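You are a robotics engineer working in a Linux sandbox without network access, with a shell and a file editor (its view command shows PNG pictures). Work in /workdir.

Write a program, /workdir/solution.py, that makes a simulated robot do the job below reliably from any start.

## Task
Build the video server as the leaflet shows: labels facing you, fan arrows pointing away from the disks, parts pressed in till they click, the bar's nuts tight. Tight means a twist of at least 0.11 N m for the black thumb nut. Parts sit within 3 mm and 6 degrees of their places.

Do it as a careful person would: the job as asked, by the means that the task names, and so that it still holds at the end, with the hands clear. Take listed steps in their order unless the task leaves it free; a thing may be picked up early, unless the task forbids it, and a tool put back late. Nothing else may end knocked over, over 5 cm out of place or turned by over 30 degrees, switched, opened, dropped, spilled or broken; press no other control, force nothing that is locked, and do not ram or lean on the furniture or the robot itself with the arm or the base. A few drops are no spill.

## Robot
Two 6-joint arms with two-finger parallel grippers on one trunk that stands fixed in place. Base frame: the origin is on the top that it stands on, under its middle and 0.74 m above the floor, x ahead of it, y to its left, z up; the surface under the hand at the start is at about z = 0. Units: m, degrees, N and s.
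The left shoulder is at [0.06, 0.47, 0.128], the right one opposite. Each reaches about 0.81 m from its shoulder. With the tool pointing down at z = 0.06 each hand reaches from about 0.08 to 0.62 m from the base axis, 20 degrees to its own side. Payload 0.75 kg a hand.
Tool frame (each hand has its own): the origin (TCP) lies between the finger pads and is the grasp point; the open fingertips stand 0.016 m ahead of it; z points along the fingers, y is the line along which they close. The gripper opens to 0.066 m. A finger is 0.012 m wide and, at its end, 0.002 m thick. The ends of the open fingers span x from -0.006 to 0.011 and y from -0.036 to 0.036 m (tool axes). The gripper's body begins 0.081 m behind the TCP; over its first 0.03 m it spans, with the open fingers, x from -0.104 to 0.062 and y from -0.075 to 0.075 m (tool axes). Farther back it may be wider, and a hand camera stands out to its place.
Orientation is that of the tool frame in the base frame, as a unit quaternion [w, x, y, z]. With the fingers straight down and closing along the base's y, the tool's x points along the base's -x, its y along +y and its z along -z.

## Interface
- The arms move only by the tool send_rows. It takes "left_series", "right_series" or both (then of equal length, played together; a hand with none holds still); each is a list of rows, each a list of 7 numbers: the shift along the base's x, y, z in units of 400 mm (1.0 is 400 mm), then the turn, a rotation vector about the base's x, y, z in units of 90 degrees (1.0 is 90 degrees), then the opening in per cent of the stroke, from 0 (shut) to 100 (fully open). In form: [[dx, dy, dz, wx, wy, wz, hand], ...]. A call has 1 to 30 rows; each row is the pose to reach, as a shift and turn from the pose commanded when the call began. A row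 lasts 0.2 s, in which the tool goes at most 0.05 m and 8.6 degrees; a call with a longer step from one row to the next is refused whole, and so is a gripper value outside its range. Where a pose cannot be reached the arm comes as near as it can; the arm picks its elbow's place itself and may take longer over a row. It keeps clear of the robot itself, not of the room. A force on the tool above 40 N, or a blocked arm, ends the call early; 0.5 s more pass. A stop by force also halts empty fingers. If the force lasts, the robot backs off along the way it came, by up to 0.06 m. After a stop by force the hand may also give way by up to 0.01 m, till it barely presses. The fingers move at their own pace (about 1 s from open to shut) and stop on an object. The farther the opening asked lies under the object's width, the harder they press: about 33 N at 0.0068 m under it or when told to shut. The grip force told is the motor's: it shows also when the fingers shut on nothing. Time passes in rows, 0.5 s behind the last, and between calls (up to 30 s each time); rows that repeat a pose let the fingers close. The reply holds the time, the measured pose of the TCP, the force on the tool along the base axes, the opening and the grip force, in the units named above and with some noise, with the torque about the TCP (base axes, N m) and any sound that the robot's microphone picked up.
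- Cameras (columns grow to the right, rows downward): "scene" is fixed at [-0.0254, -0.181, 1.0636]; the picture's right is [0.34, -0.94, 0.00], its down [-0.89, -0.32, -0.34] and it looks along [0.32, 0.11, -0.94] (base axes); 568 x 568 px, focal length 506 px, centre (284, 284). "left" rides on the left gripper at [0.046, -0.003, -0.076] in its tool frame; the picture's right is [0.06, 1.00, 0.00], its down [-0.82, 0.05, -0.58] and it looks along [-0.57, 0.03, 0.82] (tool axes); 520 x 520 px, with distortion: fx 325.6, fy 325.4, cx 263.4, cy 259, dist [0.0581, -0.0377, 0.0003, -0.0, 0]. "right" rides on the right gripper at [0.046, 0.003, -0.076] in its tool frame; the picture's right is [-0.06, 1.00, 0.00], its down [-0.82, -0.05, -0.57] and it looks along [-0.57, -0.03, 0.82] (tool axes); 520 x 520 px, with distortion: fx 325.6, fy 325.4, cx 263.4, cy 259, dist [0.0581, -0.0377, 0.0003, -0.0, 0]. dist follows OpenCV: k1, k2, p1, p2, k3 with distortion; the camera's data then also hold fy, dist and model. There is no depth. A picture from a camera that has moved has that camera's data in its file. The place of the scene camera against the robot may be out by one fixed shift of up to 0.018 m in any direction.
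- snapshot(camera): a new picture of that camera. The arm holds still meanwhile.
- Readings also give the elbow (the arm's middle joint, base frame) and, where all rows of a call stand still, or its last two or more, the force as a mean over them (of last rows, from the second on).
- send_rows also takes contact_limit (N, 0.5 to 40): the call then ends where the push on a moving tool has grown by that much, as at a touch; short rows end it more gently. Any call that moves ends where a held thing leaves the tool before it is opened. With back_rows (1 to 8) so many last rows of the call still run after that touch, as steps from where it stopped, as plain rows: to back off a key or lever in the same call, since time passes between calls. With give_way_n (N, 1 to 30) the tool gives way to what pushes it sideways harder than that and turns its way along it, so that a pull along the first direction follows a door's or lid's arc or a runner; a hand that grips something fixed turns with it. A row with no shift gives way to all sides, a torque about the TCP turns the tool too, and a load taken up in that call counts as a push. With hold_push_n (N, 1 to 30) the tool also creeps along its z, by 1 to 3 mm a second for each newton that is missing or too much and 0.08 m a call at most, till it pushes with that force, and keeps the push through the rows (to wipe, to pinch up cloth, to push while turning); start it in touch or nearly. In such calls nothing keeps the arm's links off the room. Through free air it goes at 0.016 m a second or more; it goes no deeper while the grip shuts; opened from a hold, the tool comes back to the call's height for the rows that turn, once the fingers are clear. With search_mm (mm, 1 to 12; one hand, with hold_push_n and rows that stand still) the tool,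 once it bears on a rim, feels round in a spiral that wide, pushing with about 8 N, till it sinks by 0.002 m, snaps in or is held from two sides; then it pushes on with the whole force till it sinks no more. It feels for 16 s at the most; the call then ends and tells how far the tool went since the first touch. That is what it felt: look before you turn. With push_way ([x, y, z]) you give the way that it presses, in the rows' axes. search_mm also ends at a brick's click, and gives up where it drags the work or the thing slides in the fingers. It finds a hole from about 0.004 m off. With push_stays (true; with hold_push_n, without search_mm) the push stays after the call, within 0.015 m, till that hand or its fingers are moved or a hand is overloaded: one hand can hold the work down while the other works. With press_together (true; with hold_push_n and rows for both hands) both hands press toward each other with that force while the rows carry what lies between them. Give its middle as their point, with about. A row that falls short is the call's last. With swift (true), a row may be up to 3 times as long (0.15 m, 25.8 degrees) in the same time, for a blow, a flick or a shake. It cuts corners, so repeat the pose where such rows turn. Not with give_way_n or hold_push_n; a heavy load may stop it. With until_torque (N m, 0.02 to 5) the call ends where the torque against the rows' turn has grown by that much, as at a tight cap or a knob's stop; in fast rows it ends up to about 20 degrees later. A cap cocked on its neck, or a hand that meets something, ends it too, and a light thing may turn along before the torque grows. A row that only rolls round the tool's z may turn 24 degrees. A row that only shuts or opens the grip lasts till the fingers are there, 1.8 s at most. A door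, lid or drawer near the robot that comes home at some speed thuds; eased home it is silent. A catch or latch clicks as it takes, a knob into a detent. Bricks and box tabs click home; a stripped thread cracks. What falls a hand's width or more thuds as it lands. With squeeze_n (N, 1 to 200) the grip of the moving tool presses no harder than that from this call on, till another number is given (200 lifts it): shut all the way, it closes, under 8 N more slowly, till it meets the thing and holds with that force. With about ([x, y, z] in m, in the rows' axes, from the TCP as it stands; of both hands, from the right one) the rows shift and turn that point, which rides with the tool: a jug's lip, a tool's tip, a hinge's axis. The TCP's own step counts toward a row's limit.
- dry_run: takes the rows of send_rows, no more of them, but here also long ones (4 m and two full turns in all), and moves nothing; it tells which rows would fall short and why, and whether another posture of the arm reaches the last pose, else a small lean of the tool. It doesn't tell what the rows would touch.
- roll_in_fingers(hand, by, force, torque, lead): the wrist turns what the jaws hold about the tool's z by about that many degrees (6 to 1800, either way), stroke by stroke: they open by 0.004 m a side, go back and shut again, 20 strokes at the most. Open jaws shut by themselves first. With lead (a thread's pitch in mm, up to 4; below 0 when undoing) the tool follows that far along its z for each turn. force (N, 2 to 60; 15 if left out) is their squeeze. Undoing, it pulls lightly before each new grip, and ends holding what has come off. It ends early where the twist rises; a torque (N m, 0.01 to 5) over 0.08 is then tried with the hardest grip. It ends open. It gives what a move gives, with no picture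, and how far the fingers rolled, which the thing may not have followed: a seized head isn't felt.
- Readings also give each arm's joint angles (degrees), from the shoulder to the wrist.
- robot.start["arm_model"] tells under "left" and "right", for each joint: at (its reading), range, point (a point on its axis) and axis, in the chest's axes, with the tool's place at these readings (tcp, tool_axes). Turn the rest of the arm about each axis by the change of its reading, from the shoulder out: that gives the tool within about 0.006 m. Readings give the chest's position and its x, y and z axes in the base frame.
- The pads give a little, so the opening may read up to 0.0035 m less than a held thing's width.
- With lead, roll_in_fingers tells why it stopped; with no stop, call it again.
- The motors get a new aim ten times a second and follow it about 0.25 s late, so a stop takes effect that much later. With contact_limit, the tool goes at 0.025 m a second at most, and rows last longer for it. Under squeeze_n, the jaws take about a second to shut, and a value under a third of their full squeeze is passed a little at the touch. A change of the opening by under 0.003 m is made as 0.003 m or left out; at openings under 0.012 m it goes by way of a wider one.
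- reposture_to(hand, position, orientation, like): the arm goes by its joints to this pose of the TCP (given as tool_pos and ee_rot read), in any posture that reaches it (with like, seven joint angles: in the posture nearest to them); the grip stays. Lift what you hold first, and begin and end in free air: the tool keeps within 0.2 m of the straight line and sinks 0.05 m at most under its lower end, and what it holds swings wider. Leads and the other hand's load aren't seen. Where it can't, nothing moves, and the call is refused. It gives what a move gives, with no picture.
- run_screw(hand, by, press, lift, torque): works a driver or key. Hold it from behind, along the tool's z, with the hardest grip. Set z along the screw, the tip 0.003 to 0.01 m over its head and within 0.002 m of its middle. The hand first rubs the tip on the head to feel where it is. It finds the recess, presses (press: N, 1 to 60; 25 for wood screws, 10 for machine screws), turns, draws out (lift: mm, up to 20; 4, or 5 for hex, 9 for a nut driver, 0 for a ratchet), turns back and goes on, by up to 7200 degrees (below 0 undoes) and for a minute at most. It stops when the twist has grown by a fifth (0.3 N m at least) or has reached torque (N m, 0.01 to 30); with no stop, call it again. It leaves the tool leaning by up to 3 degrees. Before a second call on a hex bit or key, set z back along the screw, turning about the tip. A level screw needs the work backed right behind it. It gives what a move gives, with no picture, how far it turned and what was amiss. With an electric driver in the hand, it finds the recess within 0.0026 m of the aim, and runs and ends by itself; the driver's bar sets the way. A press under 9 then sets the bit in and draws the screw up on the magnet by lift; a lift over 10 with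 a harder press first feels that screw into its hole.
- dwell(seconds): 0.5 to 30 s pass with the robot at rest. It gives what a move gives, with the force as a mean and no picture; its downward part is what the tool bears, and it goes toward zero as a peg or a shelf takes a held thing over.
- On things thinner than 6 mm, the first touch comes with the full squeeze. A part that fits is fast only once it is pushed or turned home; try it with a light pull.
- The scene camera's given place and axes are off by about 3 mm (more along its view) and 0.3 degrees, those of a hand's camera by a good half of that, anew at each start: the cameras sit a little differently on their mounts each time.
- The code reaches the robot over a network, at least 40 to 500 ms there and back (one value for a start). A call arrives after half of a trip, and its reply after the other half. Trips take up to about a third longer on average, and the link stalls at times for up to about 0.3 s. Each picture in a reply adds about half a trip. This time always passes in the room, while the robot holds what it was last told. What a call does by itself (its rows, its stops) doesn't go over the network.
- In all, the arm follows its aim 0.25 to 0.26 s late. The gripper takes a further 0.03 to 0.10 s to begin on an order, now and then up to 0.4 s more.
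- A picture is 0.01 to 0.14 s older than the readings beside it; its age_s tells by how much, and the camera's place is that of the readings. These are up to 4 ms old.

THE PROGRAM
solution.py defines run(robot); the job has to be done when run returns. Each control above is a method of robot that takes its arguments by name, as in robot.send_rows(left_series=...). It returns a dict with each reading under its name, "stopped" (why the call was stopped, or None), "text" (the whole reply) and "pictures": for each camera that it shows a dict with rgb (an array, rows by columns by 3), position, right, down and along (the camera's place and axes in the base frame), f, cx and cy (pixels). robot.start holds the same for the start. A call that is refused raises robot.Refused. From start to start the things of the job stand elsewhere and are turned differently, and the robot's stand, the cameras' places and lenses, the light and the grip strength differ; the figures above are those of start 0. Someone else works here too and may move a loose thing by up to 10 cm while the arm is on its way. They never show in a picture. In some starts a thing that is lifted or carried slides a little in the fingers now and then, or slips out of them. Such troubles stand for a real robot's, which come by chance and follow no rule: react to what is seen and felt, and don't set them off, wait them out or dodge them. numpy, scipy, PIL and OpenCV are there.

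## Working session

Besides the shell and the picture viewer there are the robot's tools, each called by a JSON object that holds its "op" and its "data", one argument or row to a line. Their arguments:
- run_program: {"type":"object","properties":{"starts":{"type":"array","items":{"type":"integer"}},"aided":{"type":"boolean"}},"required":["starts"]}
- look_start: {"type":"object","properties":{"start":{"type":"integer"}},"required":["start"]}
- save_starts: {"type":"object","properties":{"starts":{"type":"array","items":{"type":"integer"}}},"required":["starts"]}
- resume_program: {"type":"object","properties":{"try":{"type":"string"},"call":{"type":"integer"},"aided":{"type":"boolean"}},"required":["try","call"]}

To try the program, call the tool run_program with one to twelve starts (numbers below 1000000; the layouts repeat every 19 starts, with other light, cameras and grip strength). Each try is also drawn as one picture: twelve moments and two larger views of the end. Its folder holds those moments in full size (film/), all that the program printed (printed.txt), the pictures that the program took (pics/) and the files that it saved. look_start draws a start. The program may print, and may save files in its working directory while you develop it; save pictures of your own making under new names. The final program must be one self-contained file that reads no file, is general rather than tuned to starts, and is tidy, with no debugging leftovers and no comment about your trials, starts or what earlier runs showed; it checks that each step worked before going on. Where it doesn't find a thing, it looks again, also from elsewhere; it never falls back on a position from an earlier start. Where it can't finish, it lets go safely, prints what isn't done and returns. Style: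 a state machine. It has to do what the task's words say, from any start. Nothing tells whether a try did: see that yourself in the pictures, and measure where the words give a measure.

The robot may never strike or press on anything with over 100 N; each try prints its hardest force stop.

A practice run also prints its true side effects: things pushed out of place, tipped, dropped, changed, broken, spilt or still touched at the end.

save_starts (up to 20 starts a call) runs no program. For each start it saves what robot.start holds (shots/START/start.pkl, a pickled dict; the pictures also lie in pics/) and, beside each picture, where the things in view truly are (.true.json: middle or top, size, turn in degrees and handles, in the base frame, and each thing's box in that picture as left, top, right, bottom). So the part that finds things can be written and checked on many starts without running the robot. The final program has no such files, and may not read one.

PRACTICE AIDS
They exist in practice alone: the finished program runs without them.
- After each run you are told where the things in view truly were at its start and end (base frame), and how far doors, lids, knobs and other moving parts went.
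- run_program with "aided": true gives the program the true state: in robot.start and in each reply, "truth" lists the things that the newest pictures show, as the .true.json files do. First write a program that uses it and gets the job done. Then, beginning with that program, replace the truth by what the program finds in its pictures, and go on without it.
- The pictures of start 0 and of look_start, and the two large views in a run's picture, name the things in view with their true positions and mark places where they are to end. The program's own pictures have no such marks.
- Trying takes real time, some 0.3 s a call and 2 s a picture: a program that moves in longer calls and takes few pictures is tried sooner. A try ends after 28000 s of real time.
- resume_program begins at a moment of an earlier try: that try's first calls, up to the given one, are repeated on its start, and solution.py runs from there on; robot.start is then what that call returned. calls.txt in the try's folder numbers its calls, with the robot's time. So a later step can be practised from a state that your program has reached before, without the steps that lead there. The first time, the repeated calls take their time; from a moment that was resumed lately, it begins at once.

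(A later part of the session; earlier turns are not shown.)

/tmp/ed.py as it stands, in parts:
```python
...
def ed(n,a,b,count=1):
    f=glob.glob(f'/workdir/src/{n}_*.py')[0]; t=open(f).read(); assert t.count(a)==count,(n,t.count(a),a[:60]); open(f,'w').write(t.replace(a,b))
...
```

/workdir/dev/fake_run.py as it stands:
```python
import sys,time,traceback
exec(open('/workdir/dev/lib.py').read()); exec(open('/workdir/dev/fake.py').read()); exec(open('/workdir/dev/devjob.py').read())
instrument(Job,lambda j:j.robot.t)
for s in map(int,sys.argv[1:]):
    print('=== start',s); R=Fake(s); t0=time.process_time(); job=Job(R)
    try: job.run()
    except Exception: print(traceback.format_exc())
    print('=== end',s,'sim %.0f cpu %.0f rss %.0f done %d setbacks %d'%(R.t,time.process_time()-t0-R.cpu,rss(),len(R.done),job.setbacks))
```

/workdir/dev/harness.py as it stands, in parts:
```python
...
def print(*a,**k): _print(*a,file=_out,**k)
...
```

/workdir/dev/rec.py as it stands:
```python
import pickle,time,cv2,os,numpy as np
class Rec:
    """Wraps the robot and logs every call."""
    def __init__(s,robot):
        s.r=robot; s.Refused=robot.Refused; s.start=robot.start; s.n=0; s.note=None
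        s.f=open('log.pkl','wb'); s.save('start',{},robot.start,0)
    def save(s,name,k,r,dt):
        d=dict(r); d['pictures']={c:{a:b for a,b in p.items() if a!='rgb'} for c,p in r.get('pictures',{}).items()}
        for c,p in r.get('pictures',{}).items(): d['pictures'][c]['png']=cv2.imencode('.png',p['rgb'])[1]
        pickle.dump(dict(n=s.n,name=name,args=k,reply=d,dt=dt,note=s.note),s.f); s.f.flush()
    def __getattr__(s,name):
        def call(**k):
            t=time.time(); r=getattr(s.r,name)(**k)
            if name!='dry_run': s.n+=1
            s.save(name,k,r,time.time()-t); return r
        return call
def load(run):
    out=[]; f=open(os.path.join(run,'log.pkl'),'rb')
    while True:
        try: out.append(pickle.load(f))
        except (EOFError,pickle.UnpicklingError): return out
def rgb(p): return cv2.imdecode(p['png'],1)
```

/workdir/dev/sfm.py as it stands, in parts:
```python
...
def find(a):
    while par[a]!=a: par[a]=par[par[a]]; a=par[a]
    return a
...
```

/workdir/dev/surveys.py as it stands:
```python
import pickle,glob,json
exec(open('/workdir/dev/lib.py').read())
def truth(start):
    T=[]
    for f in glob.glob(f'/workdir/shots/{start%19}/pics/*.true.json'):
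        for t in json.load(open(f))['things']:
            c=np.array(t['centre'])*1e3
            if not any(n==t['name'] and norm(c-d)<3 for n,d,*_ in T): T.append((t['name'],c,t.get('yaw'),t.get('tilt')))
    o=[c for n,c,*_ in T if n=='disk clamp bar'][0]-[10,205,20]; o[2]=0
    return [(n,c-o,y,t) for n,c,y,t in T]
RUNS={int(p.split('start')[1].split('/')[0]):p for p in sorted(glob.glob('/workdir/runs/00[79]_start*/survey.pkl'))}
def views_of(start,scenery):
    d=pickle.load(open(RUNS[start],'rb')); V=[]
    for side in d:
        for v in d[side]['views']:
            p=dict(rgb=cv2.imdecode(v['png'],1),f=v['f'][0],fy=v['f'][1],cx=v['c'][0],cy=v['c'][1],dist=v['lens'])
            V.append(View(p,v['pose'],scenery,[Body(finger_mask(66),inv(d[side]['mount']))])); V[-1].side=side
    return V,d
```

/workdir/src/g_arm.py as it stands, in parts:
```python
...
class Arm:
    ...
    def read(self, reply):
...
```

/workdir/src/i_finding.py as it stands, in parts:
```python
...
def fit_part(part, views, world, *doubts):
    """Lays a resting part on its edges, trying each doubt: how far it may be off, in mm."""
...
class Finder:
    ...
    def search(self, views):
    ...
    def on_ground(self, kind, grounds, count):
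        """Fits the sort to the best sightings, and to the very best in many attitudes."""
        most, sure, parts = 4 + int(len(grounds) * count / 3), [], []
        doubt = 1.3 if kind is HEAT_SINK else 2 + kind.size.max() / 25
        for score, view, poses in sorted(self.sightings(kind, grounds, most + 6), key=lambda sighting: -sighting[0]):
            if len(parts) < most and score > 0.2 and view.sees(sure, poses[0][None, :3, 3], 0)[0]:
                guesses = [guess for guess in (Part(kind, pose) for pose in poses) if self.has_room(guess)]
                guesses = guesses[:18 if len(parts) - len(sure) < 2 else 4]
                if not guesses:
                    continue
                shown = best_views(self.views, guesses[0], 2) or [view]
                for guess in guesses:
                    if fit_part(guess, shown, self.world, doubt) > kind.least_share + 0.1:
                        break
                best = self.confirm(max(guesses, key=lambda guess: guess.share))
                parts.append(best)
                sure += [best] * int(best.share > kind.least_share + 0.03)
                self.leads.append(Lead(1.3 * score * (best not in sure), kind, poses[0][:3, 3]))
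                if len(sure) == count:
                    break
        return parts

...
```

```bash
cd /workdir; cat src/h_kinds.py src/j_planning.py
```

```text
# ----------------------------------------------------------------------------
# The sorts of part: how they rest, are gripped and go in
# ----------------------------------------------------------------------------

SAME = (np.eye(4),)
HALF_TURNS = (np.eye(4), rz(180))
BRICK_TURNS = (np.eye(4), rz(180), rx(180), ry(180))
SQUARE_TURNS = tuple(flip @ ry(angle) for flip in HALF_TURNS for angle in range(0, 360, 90))
ROUND_TURNS = tuple(rz(angle) for angle in range(0, 360, 15))
FACES = (Z, -Z, X, -X, Y, -Y)

Hold = collections.namedtuple("Hold", "axis width point outward span aside depth", defaults=(Z, 30, 3.0, 6.0))
Hold.__doc__ = """Grips that close along an axis, from within span of the outward direction. The point
lies that far aside of the tool's axis and that deep between the fingers."""
Fitting = collections.namedtuple("Fitting", "entry end force lean")
Fitting.__doc__ = """Heights over the seat at which a part meets the rim and comes to rest, the force
that clicks it in, and how far the hand may lean meanwhile."""


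def upright(up):
    """The least turn that brings this direction of a part to the top."""
    return rx(180) if up[2] < -0.999 else turn(unit(np.cross(up, Z)) * deg(np.arccos(min(up[2], 1))))


class Kind:
    """Turns that are alike leave a part as it is; twins differ only by its marks. Ups are
    its sides that can be on top as it rests."""

    def __init__(self, name, shape, colour, holds, fitting, ups=(Z,), alike=SAME, twins=SAME, racks=(),
                 weight=0.3, least_share=0.38):
        self.name, self.shape, self.colour, self.fitting = name, shape, colour, fitting
        self.least_share = least_share
        self.ups, self.alike, self.twins = ups, np.array(alike), np.array(twins)
        self.racks, self.weight = racks, weight
        self.skin = skin([solid for solid in shape.solids if solid not in shape.marks], 5)
        self.size = shape.high - shape.low
        self.bulky = self.size.max() > 50 and min(hold.width for hold in holds) > 10
        self.tops = np.array([same[:3, :3] @ up for same in alike for up in ups or [Z]])
        grips, widths = [], []
        for hold in holds:
            for axis in (hold.axis, -hold.axis):
                frame = shift(*hold.point)
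                frame[:3, :3] = np.c_[np.cross(hold.outward, axis), axis, -hold.outward]
                for angle in np.arange(-hold.span, hold.span + 1, 5 if hold.span < 50 else 7.5):
                    grips.append(frame @ ry(angle) @ shift(-hold.aside, 0, hold.depth - TIP[2]))
                    widths.append(hold.width)
        self.grips, self.widths = np.array(grips), np.array(widths)

    def outlines(self):
        """Attitudes at rest that differ in outline."""
        kept, same = [], np.array([a @ b for a in self.alike for b in self.twins])
        for attitude in (yaw @ upright(up) for up in self.ups for yaw in ROUND_TURNS):
            if not kept or np.abs(np.array(kept)[:, None] - attitude @ same).max((2, 3)).min() > 0.05:
                kept.append(attitude)
        return kept


def disk_kind(name):
    return Kind(name + " disk", DISKS[name], DISK_COLOURS[name], [Hold(X, 15, (0, 0, 30))], Fitting(32.3, 0, 32, 25),
                (), twins=HALF_TURNS, racks=[shift(*rack, 46.3) for rack in DISK_RACKS], weight=2.0)


HEAT_SINK = Kind("heat sink", SINK, (95, 92, 88), [Hold(X, 40, (0, 0, 6))], Fitting(4.4, 0, 0, 20),
                 alike=HALF_TURNS, weight=0.8, least_share=0.55)
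PUSH_PIN = Kind("push pin", PIN, WHITE,
                [Hold(Y, 13, (0, 0, 5.5), span=180, aside=3.8, depth=2.6), Hold(Z, 21, (0, 0, 0), X, 15, 3.8, 4)],
                Fitting(9, 0, 18, 55), (X, -Z), ROUND_TURNS,
                racks=[shift(*stand, STAND_TOP + 1.5) for stand in PIN_STANDS], weight=0, least_share=0.72)
MEMORY_MODULE = Kind("memory module", MEMORY, LEAF, [Hold(X, 4, (0, 0, 5))], Fitting(17.1, 0, 18, 20),
                     (), twins=HALF_TURNS, racks=[shift(*rack, 23) for rack in MEMORY_RACKS], weight=0.1)
POWER_CARD = Kind("camera power card", CARD, PURPLE, [Hold(X, 1.6, (0, 0, 12))], Fitting(17.1, 0, 20, 20),
                  (), twins=HALF_TURNS, racks=[shift(*CARD_RACK, 34)])
POWER_MODULE = Kind("power module", POWER, ORANGE,
                    [Hold(X, 26, 10 * side * Z, side * Z, 90) for side in (1, -1)]
                    + [Hold(Z, 46, 4 * face + 8 * end, unit(face + end), 60) for face in (X, -X) for end in (Y, -Y)],
                    Fitting(10.1, 0, 18, 50), FACES, twins=BRICK_TURNS, weight=1.2, least_share=0.6)
CASE_FAN = Kind("case fan", FAN, BLACK,
                [Hold(Y, 25, 18 * side, side, 45) for side in FACES[:4]]
                + [Hold(np.cross(Y, side), 60, 4 * face + 12 * side, unit(face + side), 52.5)
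                   for face in (Y, -Y) for side in FACES[:4]],
                Fitting(15.1, 0, 22, 50), FACES, twins=SQUARE_TURNS, weight=0.5, least_share=0.55)
CLAMP_BAR = Kind("disk clamp bar", BAR, (170, 170, 160), [Hold(Y, 18, (0, 0, 4), span=20)], Fitting(14.1, 0, 0, 20),
                 alike=BRICK_TURNS, racks=[shift(*BAR_RACK, 20)])
THUMB_NUT = Kind("thumb nut", NUT, BLACK, [Hold(Y, 19.5, (0, 0, 4.5), span=45, aside=0.5)], Fitting(8.4, 4.6, 0, 1),
                 (Z, X), [flip @ yaw for flip in (np.eye(4), rx(180)) for yaw in ROUND_TURNS],
                 weight=0, least_share=0.72)

# The leaflet's steps: each part and its seat in the chassis.
STEPS = [(HEAT_SINK, shift(CPU_X, PCB_Y, 34.7)),
         *((PUSH_PIN, shift(CPU_X, PCB_Y + side * PIN_SPAN, 29.8)) for side in (-1, 1)),
         *((MEMORY_MODULE, shift(x, PCB_Y, PCB + 15)) for x in MEMORY_XS),
         (POWER_CARD, shift(CARD_X, PCB_Y, PCB + 26)),
         (POWER_MODULE, shift(POWER_X, PCB_Y, PCB + 23)),
         *((CASE_FAN, shift(x, FAN_Y, FLOOR + 30)) for x in FAN_XS[::-1]),
         *((disk_kind(name), shift(x, DISK_Y, PCB + 38)) for name, x in zip(DISK_COLOURS, DISK_XS)),
         (CLAMP_BAR, shift(0, DISK_Y, POST_TOP + 3)),
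         *((THUMB_NUT, shift(side * STUD_X, DISK_Y, 105.3)) for side in (-1, 1))]


class Part(Body):
    """A part that has been found. Its carrier is the tray if it is in a rack, and the
    chassis if it is in its seat. The evidence speaks for each of its twin poses."""

    def __init__(self, kind, pose, carrier=None):
        super().__init__(kind.shape, pose)
        self.kind, self.carrier, self.in_hand, self.built = kind, carrier, None, False
        self.share, self.evidence, self.failures = 0.0, np.zeros(len(kind.twins)), 0

    def likely_poses(self):
        return self.pose @ self.kind.twins[self.evidence > self.evidence.max() - 8]


# ----------------------------------------------------------------------------
# What is known to be on the table
# ----------------------------------------------------------------------------

class World:
    """The kit, its surroundings and the parts found so far, in the kit's frame."""

    def __init__(self):
        self.chassis, self.tray, self.table = (Body(shape, np.eye(4)) for shape in (CHASSIS, TRAY, TABLE_TOP))
        self.kit = [self.chassis, self.tray]
        self.leaflet, self.walls = Body(LEAFLET, LEAFLET_PLACE), Body(WALLS, WALLS_PLACE)
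        self.stand = Body(STAND, shift(-310, 5, 0))
        self.unsurveyed, self.clutter = [Body(UNSURVEYED, np.eye(4))], None
        self.parts, self.reliefs = [], {}

    def fixtures(self):
        return [self.chassis, self.tray, self.table, self.leaflet, self.walls, self.stand]

    def bodies(self):
        return self.fixtures() + self.parts

    def loose(self, kind):
        return [part for part in self.parts if part.kind is kind and not part.built]

    def move(self, carrier, pose):
        motion = pose @ inv(carrier.pose)
        for body in [carrier, *(part for part in self.parts if part.carrier is carrier)]:
            body.pose = motion @ body.pose

    def relief(self, *without, cloths=True):
        loose = [body for body in self.parts + self.unsurveyed if body not in without]
        return self.kept_relief(loose, self.kept_relief(self.fixtures(), self.clutter if cloths else None))

    def kept_relief(self, bodies, ground=None):
        key = ground, *((body.shape, body.pose.tobytes()) for body in bodies)
        self.reliefs[key] = self.reliefs.pop(key, None) or Relief(bodies, ground)
        if len(self.reliefs) > 5:
            del self.reliefs[next(iter(self.reliefs))]
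        return self.reliefs[key]

    def floor(self, points):
        """The height of the table or the tray under some points."""
        x, y, _ = np.moveaxis(apply(inv(self.tray.pose), points), -1, 0)
        return BOARD_TOP * ((x > BOARD_X[0]) & (x < BOARD_X[1]) & (y > BOARD_Y[0]) & (y < BOARD_Y[1]))

    def settled(self, kind, pose):
        """The pose in which a part rests near this one: flat, or leaning on the tray's edge."""
        up = kind.tops[(kind.tops @ pose[2, :3]).argmax()]
        flat = placed(upright(pose[:3, :3] @ up) @ pose, pose[:3, 3] * [1, 1, 0])
        points = apply(flat, kind.skin)
        lowest = points[:, 2].min()
        sole = points[points[:, 2] < lowest + 0.1]
        floor = self.floor(sole)
        if np.ptp(floor) == 0 or kind.size.max() < 30:
            return shift(z=np.median(floor) - lowest) @ flat
        slopes = np.stack(np.meshgrid(*[np.linspace(-0.36, 0.36, 37)] * 2), -1).reshape(-1, 2)
        heights = (floor - slopes @ (sole[:, :2] - flat[:2, 3]).T).max(1)
        best = (heights + 0.1 * norm(slopes, axis=1)).argmin()
        tilt = inv(upright(unit(np.r_[-slopes[best], 1])))
        return placed(tilt @ flat, flat[:3, 3] + Z * (heights[best] - lowest / tilt[2, 2]))


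# ----------------------------------------------------------------------------
# Planning grips, and resting places between them
# ----------------------------------------------------------------------------

Transfer = collections.namedtuple("Transfer", "arm grip width start target role openings cost")
WIND = 158.0


def free_spots(world, relief, arms, part):
    """A few places on the table or the tray with room for a part, handy for the arms."""
    grid = np.stack(np.meshgrid(np.arange(-240, 300, 20.0), np.arange(-480, 400, 20.0), [0.0]), -1).reshape(-1, 3)
    grid[:, 2] = world.floor(grid)
    circle = spin(2, np.arange(0, 360, 20.0))[:, :, 0]
    disc = grid[:, None] + np.vstack([circle * (part.kind.size.max() / 2 + 4) * k for k in (0.3, 0.65, 1)])
    flat = (relief.height(disc[..., 0], disc[..., 1], 3) == grid[:, 2:]) & (world.floor(disc) == grid[:, 2:])
    grid = grid[flat.all(1)]
    ring = grid[:, None] + np.vstack([circle * radius for radius in (60, 110)])
    crowding = np.minimum(relief.height(ring[..., 0], ring[..., 1], 4), 100).mean(1)
    spots = []
    for arm in arms:
        reach = norm((grid - apply(arm.calibration.base, arm.chain.shoulder))[:, :2], axis=1)
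        chosen = []
        for spot in grid[np.argsort(np.abs(reach - 380) + 3 * crowding + 0.1 * norm(grid - part.pose[:3, 3], axis=1))]:
            if len(chosen) < 4 and all(norm(spot - other) > 70 for other in chosen):
                chosen.append(spot)
        spots += chosen
    return spots


class Planner:
    """Rates every grip of each arm at each pose of a part: where it is, in its seat and at
    rest on free spots. Clearance is checked only along the best chain of transfers."""

    REGRASP, GOOD_ENOUGH, UNCHECKED = 6.0, 16.0, 1.0
    FITS = ((8.0, ROOMY, 0.0), (8.0, TIGHT, 1.5), (4.5, TIGHT, 5.0), (4.5, BARE, 14.0))

    def __init__(self, world, arms, part, seat, first_stops):
        self.world, self.arms, self.part, self.kind, self.first_stops = world, arms, part, part.kind, first_stops
        self.relief = world.relief(part)
        self.grips, self.widths = self.kind.grips, self.kind.widths
        self.holder = next((arm for arm in arms if arm.load is part), None)
        if self.holder:
            self.grips = np.concatenate([self.grips, [inv(part.in_hand)]])
            self.widths = np.append(self.widths, self.holder.width + 1)
        self.poses, self.roles = np.zeros((0, 4, 4)), np.zeros(0, str)
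        self.costs, self.checked = np.zeros((0, len(arms), len(self.grips)), np.float32), set()
        self.add(part.pose @ self.kind.alike, "start", 70)
        self.add(seat @ self.kind.alike, "seat", self.kind.fitting.lean, seat[:3, 2])

    def add(self, poses, role, lean, up=Z):
        upward = np.einsum("nj,gjk->ngk", up @ poses[:, :3, :3], self.grips[:, :3, :3])
        tilt, slope = deg(np.arccos(np.clip(-upward[..., 2], -1, 1))), deg(np.arcsin(np.abs(upward[..., 1]).clip(0, 1)))
        n, g = np.nonzero((tilt < lean + 0.5) & (slope < 22))
        tools = poses[n] @ self.grips[g]
        awkward = (1 + (role == "seat")) * (tilt[n, g] / 30) ** 2 + (slope[n, g] / 10) ** 2 + 0.5 * (self.widths[g] > 55)
        costs = np.full((len(poses), *self.costs.shape[1:]), np.inf, np.float32)
        for k, arm in enumerate(self.arms):
            q = arm.joints(np.array([tools, shift(z=self.kind.fitting.entry + 30) @ tools]))
            slack, bend = arm.slack(q).min(0), q[0, :, 2] - Chain.CRANK
            twist = q[0, :, 5] * arm.chain.sign + WIND * (role == "seat" and self.kind is THUMB_NUT)
            strain = np.maximum(55 - bend, 0) ** 2 / 100 + np.maximum(10 - slack, 0) / 4 + np.abs(twist) / 400
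            costs[n, k, g] = np.where(slack > 1, strain + awkward + self.UNCHECKED, np.inf)
        self.poses, self.costs = np.concatenate([self.poses, poses]), np.concatenate([self.costs, costs])
        self.roles = np.append(self.roles, [role] * len(poses))

    def room(self, tools, width):
        """How wide the fingers can open at these poses of the hand, and what the lack of room costs."""
        openings, costs = np.full(len(tools), width + 4.5), np.full(len(tools), np.inf)
        for room, ease, cost in self.FITS:
            ids = np.flatnonzero(costs == np.inf)
            for opening in (min(width + room, STROKE), width):
                ids = ids[self.relief.admits(tools[ids], opening, ease)]
            openings[ids], costs[ids] = width + room, cost
        return openings, costs

    def check(self, node, k):
        """Adds the cost of tight places to the grips at one pose."""
        self.checked.add((node, k))
        costs = self.costs[node, k]
        for width in set(self.widths[np.isfinite(costs)]):
            ids = np.flatnonzero(np.isfinite(costs) & (self.widths == width))
            costs[ids] += self.room(self.poses[node] @ self.grips[ids], width)[1] - self.UNCHECKED

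    def chain(self):
        """The cheapest transfers, as (from, arm, grip, to), with their cost."""
        arrive = np.where(self.roles == "seat", 0, np.inf).astype(np.float32)
        between = (self.roles == "rack") | (self.roles == "spot")
        for _ in range(3):
            holding = (self.costs + arrive[:, None, None]).min(0)
            arrive = np.where(between, (self.costs + holding).min((1, 2)) + self.REGRASP, arrive)
        onward = np.where(np.isin(self.roles, self.first_stops), arrive, np.inf)
        leave, transfers, total = np.where(self.roles[:, None, None] == "start", self.costs, np.inf), [], np.inf
        if self.holder:
            leave[:] = np.inf
            leave[0, self.arms.index(self.holder), -1] = 0
        while not transfers or between[transfers[-1][3]]:
            costs = leave + (self.costs + onward[:, None, None]).min(0)
            node, k, g = np.unravel_index(costs.argmin(), costs.shape)
            if costs[node, k, g] == np.inf:
                break
            total = total if transfers else costs[node, k, g]
            transfers.append((node, k, g, (self.costs[:, k, g] + onward).argmin()))
            leave[:], onward = np.inf, arrive
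            leave[transfers[-1][3]] = self.costs[transfers[-1][3]]
        return transfers, total

    def solve(self):
        for _ in range(400):
            transfers, cost = self.chain()
            unchecked = {(node, k) for start, k, _, end in transfers for node in (start, end)} - self.checked
            if not unchecked:
                return transfers, cost
            for node, k in unchecked:
                self.check(node, k)
        return [], np.inf

    def rests(self):
        """Poses in which the part can be put down: in an empty rack, or on a free spot."""
        others = [part.pose[:3, 3] for part in self.world.parts if part is not self.part]
        racks = [rack for rack in (self.world.tray.pose @ rack for rack in self.kind.racks)
                 if all(norm(rack[:3, 3] - other) > 20 for other in others)]
        self.add(np.array([rack @ same for rack in racks for same in self.kind.alike]).reshape(-1, 4, 4), "rack", 56)
        attitudes = [yaw @ upright(up) for up in self.kind.ups for yaw in ROUND_TURNS]
        heights = [-apply(attitude, self.kind.shape.corners)[:, 2].min() for attitude in attitudes]
        self.add(np.array([placed(attitude, spot + height * Z)
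                           for spot in free_spots(self.world, self.relief, self.arms, self.part)
                           for attitude, height in zip(attitudes, heights)]).reshape(-1, 4, 4), "spot", 56)

    def first_transfer(self):
        transfers, cost = self.solve()
        if cost > self.GOOD_ENOUGH:
            self.rests()
            transfers, cost = self.solve()
        if transfers:
            start, k, g, end = transfers[0]
            grip, width, poses = self.grips[g], self.widths[g], self.poses[[start, end]]
            return Transfer(self.arms[k], grip, width, *poses, self.roles[end], self.room(poses @ grip, width)[0], cost)
```

```bash
cd /workdir; cat dev/find_test.py; cat /tmp/fs.sh; cat dev/t_job.py; cat dev/devjob.py; cat /tmp/ed.py; cat /tmp/brief.sh
```

```text
import sys,time
exec(open('/workdir/dev/surveys.py').read())
NAMES={'black thumb nut':'thumb nut'}
def load_world(s):
    w=World(); V,d=views_of(s,[]); w.stand.pose=d['right']['base']; w.unsurveyed=[]
    for v,r in zip(V,[r for side in d for r in d[side]['views']]):
        v.scenery=w.bodies(); v.pose=r['cam']; e=v.pose
        f=align([v],[w.chassis,w.tray],e[:3,3],spread(.5,.5,.5,.12,.12,.12),move_views=True)
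        if f.share<.35 or f.count<25: v.pose=e
    return w,V,d
def report(s,w):
    T=[(NAMES.get(n,n.replace(' drive','')),c,y,t) for n,c,y,t in truth(s)]; out=[]
    for p in w.parts:
        m=[(norm(c-p.pose[:3,3]),c,y,t) for n,c,y,t in T if n==p.kind.name]; dd=min(m,key=lambda x:x[0]) if m else (99,0,0,0)
        out.append('%s%s %.2f%s%s'%('**' if dd[0]>2.5 else '',p.kind.name.split()[0 if 'disk' in p.kind.name or 'mod' in p.kind.name else -1],p.share,' e%.1f'%dd[0]+(str(p.pose[:3,3].round()) if dd[0]>2.5 else '') if dd[0]>1.5 else '','' if len(p.kind.twins)==1 else ' [%s%.0f]'%('' if len(p.likely_poses())==1 else '?',p.evidence[0]-p.evidence[1:].max())))
    return ', '.join(out)
if __name__=='__main__':
  for s in [int(a) for a in sys.argv[1:]] or sorted(RUNS):
    w,V,d=load_world(s); t=time.process_time(); find_leaflet(w,V); t1=time.process_time()-t; F=Finder(w); F.search(V); print('leaflet %.1fs'%t1,step_between(LEAFLET_PLACE,w.leaflet.pose)); cv2.imwrite('/tmp/relief%d.png'%s,np.dstack([w.relief().heights*3]*2+[np.where(w.clutter.heights>0,255,w.relief().heights*3)]).astype(np.uint8)[::-2,::-2]); pickle.dump(w.leaflet.pose,open('/tmp/leaflet%d.pkl'%s,'wb')); print('  leads',[(l.kind.name,'%.2f'%l.promise,l.point.round().tolist()) for l in sorted(F.leads,key=lambda l:-l.promise) if l.kind in F.missing()][:3])
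    print(s,'cpu %.1f'%(time.process_time()-t),report(s,w),'MISSING',[k.name for k in F.missing().elements()])
    pickle.dump([(p.kind.name,p.pose,p.carrier is not None) for p in w.parts],open('/tmp/found%d.pkl'%s,'wb'))
#!/bin/bash
# summary of fake runs
cd /workdir; python -W error::RuntimeWarning dev/fake_run.py $1 > /tmp/f1.txt 2>&1 & python -W error::RuntimeWarning dev/fake_run.py $2 > /tmp/f2.txt 2>&1; wait
cat /tmp/f1.txt /tmp/f2.txt | grep -a "=== end\|Trouble\|Error\|File \|in something\|joint limit\|NOT\|not found\|moved" | cut -c1-170 | uniq -c
exec(open('/workdir/dev/harness.py').read()); exec(open('/workdir/dev/devjob.py').read())
_T=[0.]
_read=Arm.read
def _read2(self,reply):
    _read(self,reply); _T[0]=reply.get('time_s',0)
    if reply.get('stopped') or reply.get('heard') or 'short' in reply.get('text',''): print('      !',str(reply.get('stopped'))[:90],'|',reply.get('heard'),'|',[l[:120] for l in extra(reply) if 'short' in l])
    for l in extra(reply):
        if 'felt' in l or 'sank' in l or 'search' in l: print('      ?',l[:160])
Arm.read=_read2
instrument(Job,lambda j:_T[0])
_rv=Finder.revisit
def _rv2(self,view,part):
    _rv(self,view,part); cv2.imwrite('o%04d_see.jpg'%JOB[0].robot.n,overlay(view,view.scene([part]),[part]+self.world.kit,label='%d %s'%(JOB[0].robot.n,part.kind.name)),[1,85])
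Finder.revisit=_rv2
_fl=Arm.find_load
def _fl2(self,view,*a):
    r=_fl(self,view,*a); part=self.load; cv2.imwrite('o%04d_load.jpg'%JOB[0].robot.n,overlay(view,view.scene([part]),[part]+self.world.kit,label='%d %s'%(JOB[0].robot.n,part.kind.name)),[1,85]); return r
Arm.find_load=_fl2
JOB=[]
@guarded
def run(robot):
    job=Job(robot); JOB.append(job)
    if 'UPTO' in globals(): job.steps=job.steps[:UPTO]
    t0=time.process_time()
    try: job.run()
    finally:
        msg='left %d setbacks %d cpu %.0f rss %.0f'%(len(job.steps),job.setbacks,time.process_time()-t0,rss()); print('END',msg); _print(msg)
"""Logging round the Job."""
import resource
def instrument(job_class,clock,pictures=True):
    STATES='survey choose search examine plan approach grasp carry set_down insert press screw release check recover give_up finish'.split()
    def wrap_state(name):
        f=getattr(job_class,name)
        def g(self):
            c=time.process_time()
            try: return f(self)
            finally:
                a=self.arm; p=self.part; txt=''
                if name in('survey','search'): txt='missing '+str({k.name:n for k,n in self.finder.missing().items()})+(' at %s'%self.finder.visited[-1][:2] if self.finder.visited else '')
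                if name=='survey': txt+='\n'+'\n'.join('      %s %s up %s share %.2f ev %s'%(q.kind.name,q.pose[:3,3].round(1),q.pose[2,:3].round(2),q.share,q.evidence.round()) for q in self.world.parts)
                if name in('examine','approach') and p: txt='%s %s up %s share %.2f ev %s'%(p.kind.name,p.pose[:3,3].round(1),p.pose[2,:3].round(2),p.share,p.evidence.round())
                T=self.transfer
                if name=='plan' and T: q=T.arm.joints(np.array([T.start@T.grip,T.target@T.grip])); txt='%s %s w%.0f ->%s %s cost %.1f tilt %.0f/%.0f q %s'%(p.kind.name,T.arm.side,T.width,T.role,T.target[:3,3].round(),T.cost,*(deg(np.arccos(-(P@T.grip)[2,2]*.999999)) for P in (T.start,T.target)),q.round().astype(int).tolist())
                if name=='grasp': txt='width %.1f'%a.width+(' miss %s'%step_between(p.pose@T.grip,a.pose).round(1))
                if name=='carry' and a.load: txt='share %.2f in hand %s ev %s'%(p.share,step_between(inv(T.grip),p.in_hand).round(1),p.evidence.round())
                if name in('insert','press','set_down') and a.load: txt='height %.1f miss %s clicked %s F %s'%(self.height(),step_between(self.tool_at(self.height()),a.pose).round(1),a.clicked,a.reply.get(a.side+'_ft_force'))
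                if name!='choose': print('%4d %6.1f cpu %4.1f %s %-8s %s'%(getattr(self.robot,'n',0),clock(self),time.process_time()-c,a.side[0],name,txt))
        g.__name__=name; setattr(job_class,name,g)
    for n in STATES: wrap_state(n)
    track=Arm.track
    def tracked(self,view,carrier):
        P=carrier.pose; track(self,view,carrier); s=step_between(P,carrier.pose)
        if norm(s)>1e-3: print('      moved','chassis' if carrier is self.world.chassis else 'tray',s[[0,1,5]].round(1))
    Arm.track=tracked
def rss(): return resource.getrusage(resource.RUSAGE_SELF).ru_maxrss/1024
import glob
def ed(n,a,b,count=1):
    f=glob.glob(f'/workdir/src/{n}_*.py')[0]; t=open(f).read(); assert t.count(a)==count,(n,t.count(a),a[:60]); open(f,'w').write(t.replace(a,b))
def between(n,a,z,b):
    """replace from a up to (not including) z"""
    f=glob.glob(f'/workdir/src/{n}_*.py')[0]; t=open(f).read(); assert t.count(a)==1,(n,t.count(a),a[:60]); i=t.index(a); j=t.index(z,i+len(a)) if z else len(t); open(f,'w').write(t[:i]+b+t[j:])
#!/bin/bash
# brief.sh run from to
awk -v a=$2 -v b=$3 '$1 ~ /^[0-9]+$/ {n=$1} n>=a && n<=b' /workdir/runs/$1/out.txt | grep -v "^      [a-z]* [a-z].* share .* ev \|Not done\|release  \|check  \| is in\|! None | snap\|^      ? " | sed 's/cpu  0\../ /; s/  */ /g; s/clicked/c/; s/ ev \[0.\]//; s/stopped in row//; s/; the comm.*|\(.*|\)/\1/' | cut -c1-${4:-125}
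```

```bash
cd /workdir; cp -r src /tmp/src_bak; python - <<'E'
exec(open('/tmp/ed.py').read())
ed('i',"doubt = 1.3 if kind is HEAT_SINK else 2 + kind.size.max() / 25","doubt = 1.3 if kind is HEAT_SINK else max(kind.size.max() / 6, 3)")
E
(python dev/find_test.py 0 1 2 3 4 5 > /tmp/ft1.txt 2>&1 & python dev/find_test.py 6 7 8 9 10 12 > /tmp/ft2.txt 2>&1; wait); cat /tmp/ft1.txt /tmp/ft2.txt | grep -v leaflet | sed 's/red .*blue[^,]*,//' | python -c "
import sys,re
for l in sys.stdin:
    if 'leads' in l:
        if len(l)>14: print(l[:200].rstrip())
        continue
    items=l.split(', ')
    print(items[0].split(' ')[:3], [i for i in items if re.search('fan|power|\*\*|nut|sink',i) and 'card' not in i], l[l.find('MISSING'):].rstrip())
" | cut -c1-330
```

```text
['0', 'cpu', '8.1'] ['power 0.84 [37]', 'sink 0.74 e1.6', 'fan 0.74 [?0]', 'fan 0.73 e2.4 [?0]', 'nut 0.81 e1.7', 'nut 0.79'] MISSING []
['1', 'cpu', '9.5'] ['power 0.74 [?0]', 'sink 0.66', 'fan 0.74 [90]', 'fan 0.59 [115]', 'nut 0.77', 'nut 0.77'] MISSING []
  leads [('case fan', '0.99', [-139.0, -2.0, 20.0]), ('case fan', '0.74', [-134.0, -15.0, 21.0]), ('case fan', '0.63', [-60.0, -163.0, 38.0])]
['2', 'cpu', '11.8'] ['power 0.84 [44]', 'sink 0.68', 'fan 0.74 [?0]', 'nut 0.79', 'nut 0.74', "**pin 0.83 e143.9[ 203. -418.    6.] MISSING ['case fan']\n"] MISSING ['case fan']
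['3', 'cpu', '10.6'] ['power 0.83 e1.7 [27]', 'sink 0.73', 'fan 0.63 [60]', 'fan 0.62 [?0]', 'nut 0.81', 'nut 0.80'] MISSING []
  leads [('push pin', '0.92', [214.0, -265.0, 7.0]), ('push pin', '0.91', [209.0, -276.0, 7.0]), ('push pin', '0.81', [198.0, -251.0, 7.0])]
['4', 'cpu', '13.4'] ['power 0.84 [15]', 'sink 0.73', 'fan 0.62 [59]', 'nut 0.79', 'nut 0.77', "'case fan']\n"] MISSING ['push pin', 'case fan']
  leads [('case fan', '0.77', [250.0, -297.0, 13.0]), ('case fan', '0.75', [251.0, -297.0, 12.0]), ('case fan', '0.53', [245.0, -285.0, 13.0])]
['5', 'cpu', '13.6'] ['power 0.84 [39]', 'sink 0.66', 'fan 0.71 e2.0 [?0]', 'nut 0.78', 'nut 0.76', '**pin 0.83 e314.8[ 184. -369.    6.]', "pin 0.76 MISSING ['case fan']\n"] MISSING ['case fan']
['6', 'cpu', '8.2'] ['power 0.82 [42]', 'sink 0.72', 'fan 0.79 e2.1 [117]', '**fan 0.72 e4.2[-120. -416.   14.] [?0]', 'nut 0.81', 'nut 0.76 e1.8'] MISSING []
['7', 'cpu', '9.3'] ['power 0.83 e1.7 [33]', 'sink 0.71', 'fan 0.75 e1.5 [?0]', 'fan 0.67 [31]', 'nut 0.78', 'nut 0.76'] MISSING []
  leads [('case fan', '0.00', [-57.0, -190.0, 38.0]), ('case fan', '0.00', [-61.0, -188.0, 38.0])]
['8', 'cpu', '10.7'] ['power 0.81 [107]', 'sink 0.74 e1.7', 'fan 0.65 [145]', 'nut 0.79', 'nut 0.78', "pin 0.77 MISSING ['case fan']\n"] MISSING ['case fan']
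['9', 'cpu', '8.2'] ['power 0.82 [17]', 'sink 0.70', 'fan 0.76 [57]', 'fan 0.73 e2.0 [?0]', 'nut 0.79', 'nut 0.77'] MISSING []
['10', 'cpu', '11.3'] ['power 0.72 [56]', 'sink 0.70', 'fan 0.76 e1.8 [?0]', 'fan 0.75 [88]', 'nut 0.81 e1.7', 'nut 0.73', '**pin 0.75 e99.0[  99. -324.   14.]', '**pin 0.75 e99.0[  99. -268.   14.] MISSING []\n'] MISSING []
  leads [('thumb nut', '0.86', [126.0, 308.0, 18.0]), ('thumb nut', '0.81', [124.0, 314.0, 14.0]), ('thumb nut', '0.80', [124.0, 313.0, 18.0])]
['12', 'cpu', '10.1'] ['power 0.75 [96]', 'sink 0.72', 'fan 0.76 e2.1 [?0]', 'fan 0.75 e1.7 [?0]', 'nut 0.74', '**pin 0.82 e99.0[  60. -454.    7.]', "**pin 0.78 e99.0[ 167. -406.    6.] MISSING ['thumb nut']\n"] MISSING ['thumb nut']<string>:8: SyntaxWarning: invalid escape sequence '\*'
```

```bash
cd /workdir; python - <<'E'
exec(open('/tmp/ed.py').read())
ed('i',"doubt = 1.3 if kind is HEAT_SINK else max(kind.size.max() / 6, 3)","doubts = [1.3] if kind is HEAT_SINK else [2 + kind.size.max() / 25, 12][:1 + (kind is CASE_FAN)]")
ed('i',"if fit_part(guess, shown, self.world, doubt) >","if fit_part(guess, shown, self.world, *doubts) >")
E
cat > /tmp/ft.sh <<'E'
cd /workdir
(python dev/find_test.py ${1:-0 1 2 3 4 5} > /tmp/ft1.txt 2>&1 & python dev/find_test.py ${2:-6 7 8 9 10 12} > /tmp/ft2.txt 2>&1; wait); cat /tmp/ft1.txt /tmp/ft2.txt | grep -v leaflet | python -c "
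import sys,re
for l in sys.stdin:
    if 'leads' in l:
        if len(l)>14: print(l[:200].rstrip())
        continue
    items=l[:l.find('MISSING')].split(', ')
    print(*items[0].split(' ')[:3], [i for i in items if re.search('fan',i)], l[l.find('MISSING'):].rstrip())
" | cut -c1-330
E
chmod +x /tmp/ft.sh; /tmp/ft.sh
```

```text
0 cpu 7.9 ['fan 0.74 [?0]', 'fan 0.73 e2.4 [?0]'] MISSING []
1 cpu 10.4 ['fan 0.74 [90]', 'fan 0.59 [115]'] MISSING []
  leads [('case fan', '0.98', [-139.0, -1.0, 19.0]), ('case fan', '0.89', [-24.0, -163.0, 38.0]), ('case fan', '0.72', [-140.0, -16.0, 18.0])]
2 cpu 14.7 ['fan 0.75 e1.6 [?0]'] MISSING ['case fan']
3 cpu 12.4 ['fan 0.65 [54]', 'fan 0.63 [60]'] MISSING []
  leads [('push pin', '0.92', [214.0, -265.0, 7.0]), ('push pin', '0.91', [209.0, -276.0, 7.0]), ('push pin', '0.81', [198.0, -251.0, 7.0])]
4 cpu 15.6 ['fan 0.62 [59]'] MISSING ['push pin', 'case fan']
5 cpu 17.5 ['fan 0.71 e2.0 [?0]', 'fan 0.58 [35]'] MISSING []
6 cpu 8.9 ['fan 0.79 e2.0 [117]', '**fan 0.72 e4.2[-120. -416.   14.] [?0]'] MISSING []
7 cpu 11.4 ['fan 0.75 e1.5 [?0]', 'fan 0.67 [31]'] MISSING []
  leads [('case fan', '0.00', [-57.0, -190.0, 38.0]), ('case fan', '0.00', [-61.0, -188.0, 38.0])]
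8 cpu 13.6 ['fan 0.65 [145]'] MISSING ['case fan']
9 cpu 8.4 ['fan 0.76 [57]', 'fan 0.73 e2.1 [?0]'] MISSING []
10 cpu 10.9 ['fan 0.76 e1.8 [?0]', 'fan 0.75 [88]'] MISSING []
  leads [('thumb nut', '0.86', [126.0, 308.0, 18.0]), ('thumb nut', '0.81', [124.0, 314.0, 14.0]), ('thumb nut', '0.80', [124.0, 313.0, 18.0])]
12 cpu 9.8 ['fan 0.76 e2.1 [?0]', 'fan 0.75 e1.7 [?0]'] MISSING ['thumb nut']
```

```bash
cd /workdir; time /tmp/fs.sh "0 1" "3 4"
```

```text
      1 === end 0 sim 839 cpu 21 rss 359 done 16 setbacks 0
      1 === end 1 sim 786 cpu 19 rss 359 done 16 setbacks 0
      1 === end 3 sim 838 cpu 22 rss 365 done 16 setbacks 0
      1 === end 4 sim 862 cpu 23 rss 365 done 16 setbacks 0
real	1m14.095s
user	2m18.288s
sys	0m1.776s
```

```bash
cd /workdir; head -20 src/a_math.py; for f in src/*.py; do head -3 $f | tail -2; done; cat dev/harness.py
```

```text
import collections
import contextlib
import copy
import functools
import os

os.environ.setdefault("OPENBLAS_NUM_THREADS", "1")

import cv2
import numpy as np
from scipy.sparse.csgraph import dijkstra
from scipy.spatial.transform import Rotation

cv2.setNumThreads(1)


# ----------------------------------------------------------------------------
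# Poses: 4 x 4 matrices, lengths in mm, angles in degrees
# ----------------------------------------------------------------------------

import contextlib
import copy
# Shapes made of convex solids
# ----------------------------------------------------------------------------
# The kit. Its frame lies on the table under the middle of the chassis, x away
# from the robot and y toward the disks. A part's frame lies in its middle, with
# Pictures, and fitting shapes to their edges
# ----------------------------------------------------------------------------
# An arm's kinematics, and its calibration against the kit
# ----------------------------------------------------------------------------
# Keeping clear of things: a height map, and points on the hand's skin
# ----------------------------------------------------------------------------
# An arm: moving it to where it is meant to be, and looking with its camera
# ----------------------------------------------------------------------------
# The sorts of part: how they rest, are gripped and go in
# ----------------------------------------------------------------------------
# Finding the parts in pictures
# ----------------------------------------------------------------------------
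# Planning grips, and resting places between them
# ----------------------------------------------------------------------------

# ----------------------------------------------------------------------------
import sys,time,pickle,traceback; sys.path.insert(0,'/workdir/dev')
exec(open('/workdir/dev/lib.py').read())
from rec import Rec
_out=open('out.txt','w',buffering=1); _print=print
def print(*a,**k): _print(*a,file=_out,**k)
def extra(r): return [l for l in r['text'].split('\n') if not l.startswith(('left_','right_','chest','time_s','left joints','right joints'))]
_n=[0]
def shot(view,name,bodies=None,**k):
    _n[0]+=1; cv2.imwrite('o%03d_%s.jpg'%(_n[0],name),overlay(view,view.scene(bodies or []),bodies or view.scenery,label=name,**k),[1,90])
def guarded(f):
    def run(robot):
        try: f(Rec(robot))
        except Exception: print(traceback.format_exc()); _print('EXC',traceback.format_exc()[-300:])
    return run
def truth(start=None):
    """true parts in the kit frame: list of (name, centre, yaw, tilt)"""
    import json,glob
    if start is None: start=int(os.getcwd().split('start')[-1]) if 'start' in os.getcwd() else 1
    T=[]
    for f in glob.glob(f'/workdir/shots/{start%19}/pics/*.true.json'):
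        for t in json.load(open(f))['things']:
            c=np.array(t['centre'])*1e3
            if not any(n==t['name'] and norm(c-d)<3 for n,d,*_ in T): T.append((t['name'],c,t.get('yaw'),t.get('tilt')))
    o=[c for n,c,*_ in T if n=='disk clamp bar'][0]-[10,205,20]; o[2]=0
    return [(n,c-o,y,t) for n,c,y,t in T]
```

```bash
cd /workdir; cat > dev/build.py <<'E'
"""Joins src/*.py into one file."""
import glob,sys
DOC='''"""Builds the video server in the order of its leaflet.

The hand cameras find the kit and its parts by fitting models of them to the edges in
their pictures. The same fits calibrate the arms against the kit as the work goes on.
For each step a planner picks an arm and a grip, if need be with a stop to take the part
anew. The state machine at the end carries the steps out, and checks each of them.
"""

'''
text=DOC+'\n\n\n'.join(open(f).read().strip('\n') for f in sorted(glob.glob('/workdir/src/*.py')))+'\n'
open(sys.argv[1] if len(sys.argv)>1 else '/workdir/dev/final.py','w').write(text)
E
python dev/build.py; wc dev/final.py; python -m pyflakes dev/final.py 2>&1 | head; cp -r src runs/013_src; cat solution.py
```

```text
  2353  13872 118554 dev/final.py
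python3.13: No module named pyflakes
exec(open('/workdir/dev/t_job.py').read())
```

{"op": "run_program", "data": {
  "starts": [24,25,27,28]
}}

```text
start 24: the program ran to its end; ended at 260 s after 160 calls; force stops 0; side effects: none; picture: runs/013_start24/film.png
truly, at the start (base frame, m): disk clamp bar middle [0.295, 0.235, 0.02], turned -90.0 degrees; heat sink middle [0.415, -0.175, 0.022], turned -90.0 degrees; red disk drive middle [0.28, 0.335, 0.046], turned -90.0 degrees; yellow disk drive middle [0.37, 0.335, 0.046], turned -90.0 degrees; green disk drive middle [0.235, 0.335, 0.046], turned -90.0 degrees; blue disk drive middle [0.325, 0.335, 0.046], turned -90.0 degrees; black thumb nut middle [0.493, 0.331, 0.006], turned 143.0 degrees; case fan middle [0.322, -0.383, 0.017], turned -90.0 degrees; push pin middle [0.419, -0.028, 0.015], turned -98.0 degrees; black thumb nut middle [0.529, 0.291, 0.006], turned -83.0 degrees; case fan middle [0.537, -0.252, 0.013], turned -99.0 degrees; push pin middle [0.468, -0.337, 0.007], turned 15.0 degrees; memory module middle [0.23, -0.275, 0.023], turned -90.0 degrees; memory module middle [0.272, -0.275, 0.023], turned -90.0 degrees; camera power card middle [0.317, -0.28, 0.034], turned -90.0 degrees; power module middle [0.074, -0.323, 0.013], turned -2.0 degrees
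truly, at the end (base frame, m): disk clamp bar middle [0.295, 0.235, 0.02], turned -90.0 degrees; heat sink middle [0.221, -0.06, 0.034], turned -90.0 degrees; red disk drive middle [0.28, 0.335, 0.046], turned -90.0 degrees; yellow disk drive middle [0.369, 0.335, 0.046], turned -90.0 degrees; green disk drive middle [0.235, 0.335, 0.046], turned -90.0 degrees; blue disk drive middle [0.325, 0.335, 0.046], turned -90.0 degrees; black thumb nut middle [0.493, 0.331, 0.006], turned 143.0 degrees; case fan middle [0.322, -0.383, 0.017], turned -90.0 degrees; black thumb nut middle [0.529, 0.291, 0.006], turned -83.0 degrees; case fan middle [0.537, -0.252, 0.013], turned -99.0 degrees; push pin middle [0.468, -0.337, 0.007], turned 15.0 degrees; memory module middle [0.23, -0.275, 0.023], turned -90.0 degrees; memory module middle [0.272, -0.275, 0.023], turned -90.0 degrees; camera power card middle [0.317, -0.28, 0.034], turned -90.0 degrees; power module middle [0.074, -0.323, 0.013], turned -2.0 degrees; yellow cloth middle [0.287, 0.497, 0.019], its own corners [[0.176, 0.512, 0.005], [0.217, 0.485, 0.001], [0.35, 0.439, 0.001], [0.343, 0.596, 0.002]], 23% lying open
left 14 setbacks 10 cpu 19 rss 263

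start 25: the program ran to its end; ended at 1226 s after 684 calls; force stops 1, the hardest at 40 N; side effects: none; picture: runs/013_start25/film.png
truly, at the start (base frame, m): disk clamp bar middle [0.345, 0.185, 0.02], turned -90.0 degrees; heat sink middle [0.465, -0.225, 0.022], turned -90.0 degrees; red disk drive middle [0.33, 0.285, 0.046], turned -90.0 degrees; yellow disk drive middle [0.42, 0.285, 0.046], turned -90.0 degrees; green disk drive middle [0.285, 0.285, 0.046], turned -90.0 degrees; blue disk drive middle [0.375, 0.285, 0.046], turned -90.0 degrees; black thumb nut middle [0.476, 0.16, 0.014], turned -13.0 degrees; case fan middle [0.596, -0.385, 0.013], turned -29.0 degrees; push pin middle [0.615, -0.298, 0.007], turned 15.0 degrees; black thumb nut middle [0.58, 0.339, 0.006], turned 140.0 degrees; case fan middle [0.216, -0.433, 0.017], turned -90.0 degrees; push pin middle [0.484, -0.12, 0.015], turned -160.0 degrees; memory module middle [0.28, -0.325, 0.023], turned -90.0 degrees; memory module middle [0.322, -0.325, 0.023], turned -90.0 degrees; camera power card middle [0.367, -0.33, 0.034], turned -90.0 degrees; power module middle [0.461, -0.396, 0.021], turned 10.0 degrees
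truly, at the end (base frame, m): disk clamp bar middle [0.334, 0.064, 0.096], turned -90.0 degrees; heat sink middle [0.27, -0.11, 0.034], turned -90.0 degrees; red disk drive middle [0.28, 0.064, 0.055], turned -91.0 degrees; yellow disk drive middle [0.316, 0.064, 0.055], turned -91.0 degrees; green disk drive middle [0.352, 0.064, 0.055], turned -90.0 degrees; blue disk drive middle [0.388, 0.064, 0.055], turned -90.0 degrees; case fan middle [0.376, -0.026, 0.045], turned -90.0 degrees; push pin middle [0.27, -0.074, 0.03], turned 161.0 degrees; black thumb nut middle [0.418, 0.063, 0.105], turned -99.0 degrees; case fan middle [0.292, -0.026, 0.045], turned -90.0 degrees; memory module middle [0.345, -0.11, 0.033], turned -90.0 degrees; memory module middle [0.317, -0.11, 0.033], turned -90.0 degrees; camera power card middle [0.375, -0.11, 0.044], turned -90.0 degrees; power module middle [0.411, -0.111, 0.04], turned -91.0 degrees; yellow cloth middle [0.337, 0.447, 0.019], its own corners [[0.226, 0.462, 0.005], [0.267, 0.435, 0.001], [0.4, 0.389, 0.001], [0.393, 0.546, 0.002]], 23% lying open; green cloth middle [0.503, 0.445, 0.018], its own corners [[0.553, 0.541, 0.001], [0.539, 0.413, 0.002], [0.556, 0.341, 0.001], [0.432, 0.504, 0.001]], 30% lying open
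left 0 setbacks 0 cpu 44 rss 358

start 27: the program ran to its end; ended at 662 s after 280 calls; force stops 0; side effects: none; picture: runs/013_start27/film.png
truly, at the start (base frame, m): disk clamp bar middle [0.345, 0.235, 0.02], turned -90.0 degrees; heat sink middle [0.463, -0.208, 0.022], turned -111.0 degrees; red disk drive middle [0.33, 0.335, 0.046], turned -90.0 degrees; yellow disk drive middle [0.42, 0.335, 0.046], turned -90.0 degrees; green disk drive middle [0.285, 0.335, 0.046], turned -90.0 degrees; blue disk drive middle [0.375, 0.335, 0.046], turned -90.0 degrees; black thumb nut middle [0.499, 0.178, 0.014], turned 93.0 degrees; case fan middle [0.28, -0.175, 0.038], turned -90.0 degrees; black thumb nut middle [0.629, 0.241, 0.006], turned 6.0 degrees; case fan middle [0.223, -0.343, 0.021], turned -124.0 degrees; memory module middle [0.28, -0.275, 0.023], turned -90.0 degrees; memory module middle [0.322, -0.275, 0.023], turned -90.0 degrees; camera power card middle [0.367, -0.28, 0.034], turned -90.0 degrees; power module middle [0.32, -0.379, 0.013], turned 7.0 degrees; video server chassis middle [0.335, 0.033, 0.058], turned -90.0 degrees; video server kit board middle [0.355, 0.03, 0.017], turned -90.0 degrees
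truly, at the end (base frame, m): disk clamp bar middle [0.344, 0.235, 0.02], turned -90.0 degrees; heat sink middle [0.267, -0.06, 0.034], turned -91.0 degrees; red disk drive middle [0.329, 0.335, 0.046], turned -90.0 degrees; yellow disk drive middle [0.418, 0.335, 0.046], turned -90.0 degrees; green disk drive middle [0.284, 0.335, 0.046], turned -90.0 degrees; blue disk drive middle [0.374, 0.335, 0.046], turned -90.0 degrees; black thumb nut middle [0.498, 0.179, 0.014], turned 93.0 degrees; case fan middle [0.28, -0.175, 0.038], turned -90.0 degrees; push pin middle [0.267, -0.024, 0.03], turned 72.0 degrees; black thumb nut middle [0.629, 0.241, 0.006], turned 6.0 degrees; case fan middle [0.223, -0.343, 0.021], turned -112.0 degrees; push pin middle [0.266, -0.096, 0.03], turned -46.0 degrees; memory module middle [0.28, -0.275, 0.023], turned -90.0 degrees; memory module middle [0.33, -0.061, 0.027], turned -91.0 degrees; camera power card middle [0.367, -0.28, 0.034], turned -90.0 degrees; power module middle [0.32, -0.379, 0.013], turned 7.0 degrees
left 13 setbacks 10 cpu 28 rss 258

start 28: the program ran to its end; ended at 1200 s after 699 calls; force stops 5, the hardest at 40 N; side effects: none; picture: runs/013_start28/film.png
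truly, at the start (base frame, m): disk clamp bar middle [0.345, 0.135, 0.02], turned -90.0 degrees; heat sink middle [0.481, -0.261, 0.022], turned -73.0 degrees; red disk drive middle [0.33, 0.235, 0.046], turned -90.0 degrees; yellow disk drive middle [0.42, 0.235, 0.046], turned -90.0 degrees; green disk drive middle [0.285, 0.235, 0.046], turned -90.0 degrees; blue disk drive middle [0.375, 0.235, 0.046], turned -90.0 degrees; black thumb nut middle [0.48, 0.24, 0.014], turned -10.0 degrees; case fan middle [0.247, -0.44, 0.021], turned -105.0 degrees; black thumb nut middle [0.588, 0.238, 0.006], turned -80.0 degrees; case fan middle [0.366, -0.51, 0.013], turned 150.0 degrees; push pin middle [0.504, -0.386, 0.015], turned 106.0 degrees; memory module middle [0.28, -0.375, 0.023], turned -90.0 degrees; memory module middle [0.322, -0.375, 0.023], turned -90.0 degrees; camera power card middle [0.367, -0.38, 0.034], turned -90.0 degrees; power module middle [0.474, -0.081, 0.021], turned -89.0 degrees; video server chassis middle [0.335, -0.067, 0.058], turned -90.0 degrees
truly, at the end (base frame, m): disk clamp bar middle [0.311, 0.027, 0.096], turned -83.0 degrees; heat sink middle [0.269, -0.155, 0.034], turned -83.0 degrees; red disk drive middle [0.257, 0.02, 0.055], turned -83.0 degrees; yellow disk drive middle [0.293, 0.024, 0.055], turned -83.0 degrees; green disk drive middle [0.329, 0.029, 0.055], turned -83.0 degrees; blue disk drive middle [0.364, 0.033, 0.055], turned -83.0 degrees; black thumb nut middle [0.227, 0.016, 0.105], turned 85.0 degrees; case fan middle [0.364, -0.058, 0.045], turned -83.0 degrees; push pin middle [0.273, -0.19, 0.03], turned -25.0 degrees; black thumb nut middle [0.394, 0.037, 0.105], turned 6.0 degrees; case fan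 middle [0.28, -0.068, 0.045], turned -83.0 degrees; memory module middle [0.344, -0.145, 0.033], turned -83.0 degrees; memory module middle [0.316, -0.148, 0.033], turned -83.0 degrees; camera power card middle [0.374, -0.141, 0.044], turned -83.0 degrees; power module middle [0.409, -0.137, 0.04], turned -83.0 degrees; yellow cloth middle [0.34, 0.398, 0.019], its own corners [[0.226, 0.412, 0.005], [0.267, 0.385, 0.001], [0.404, 0.337, 0.001], [0.394, 0.497, 0.002]], 23% lying open
left 1 setbacks 7 cpu 58 rss 356
```

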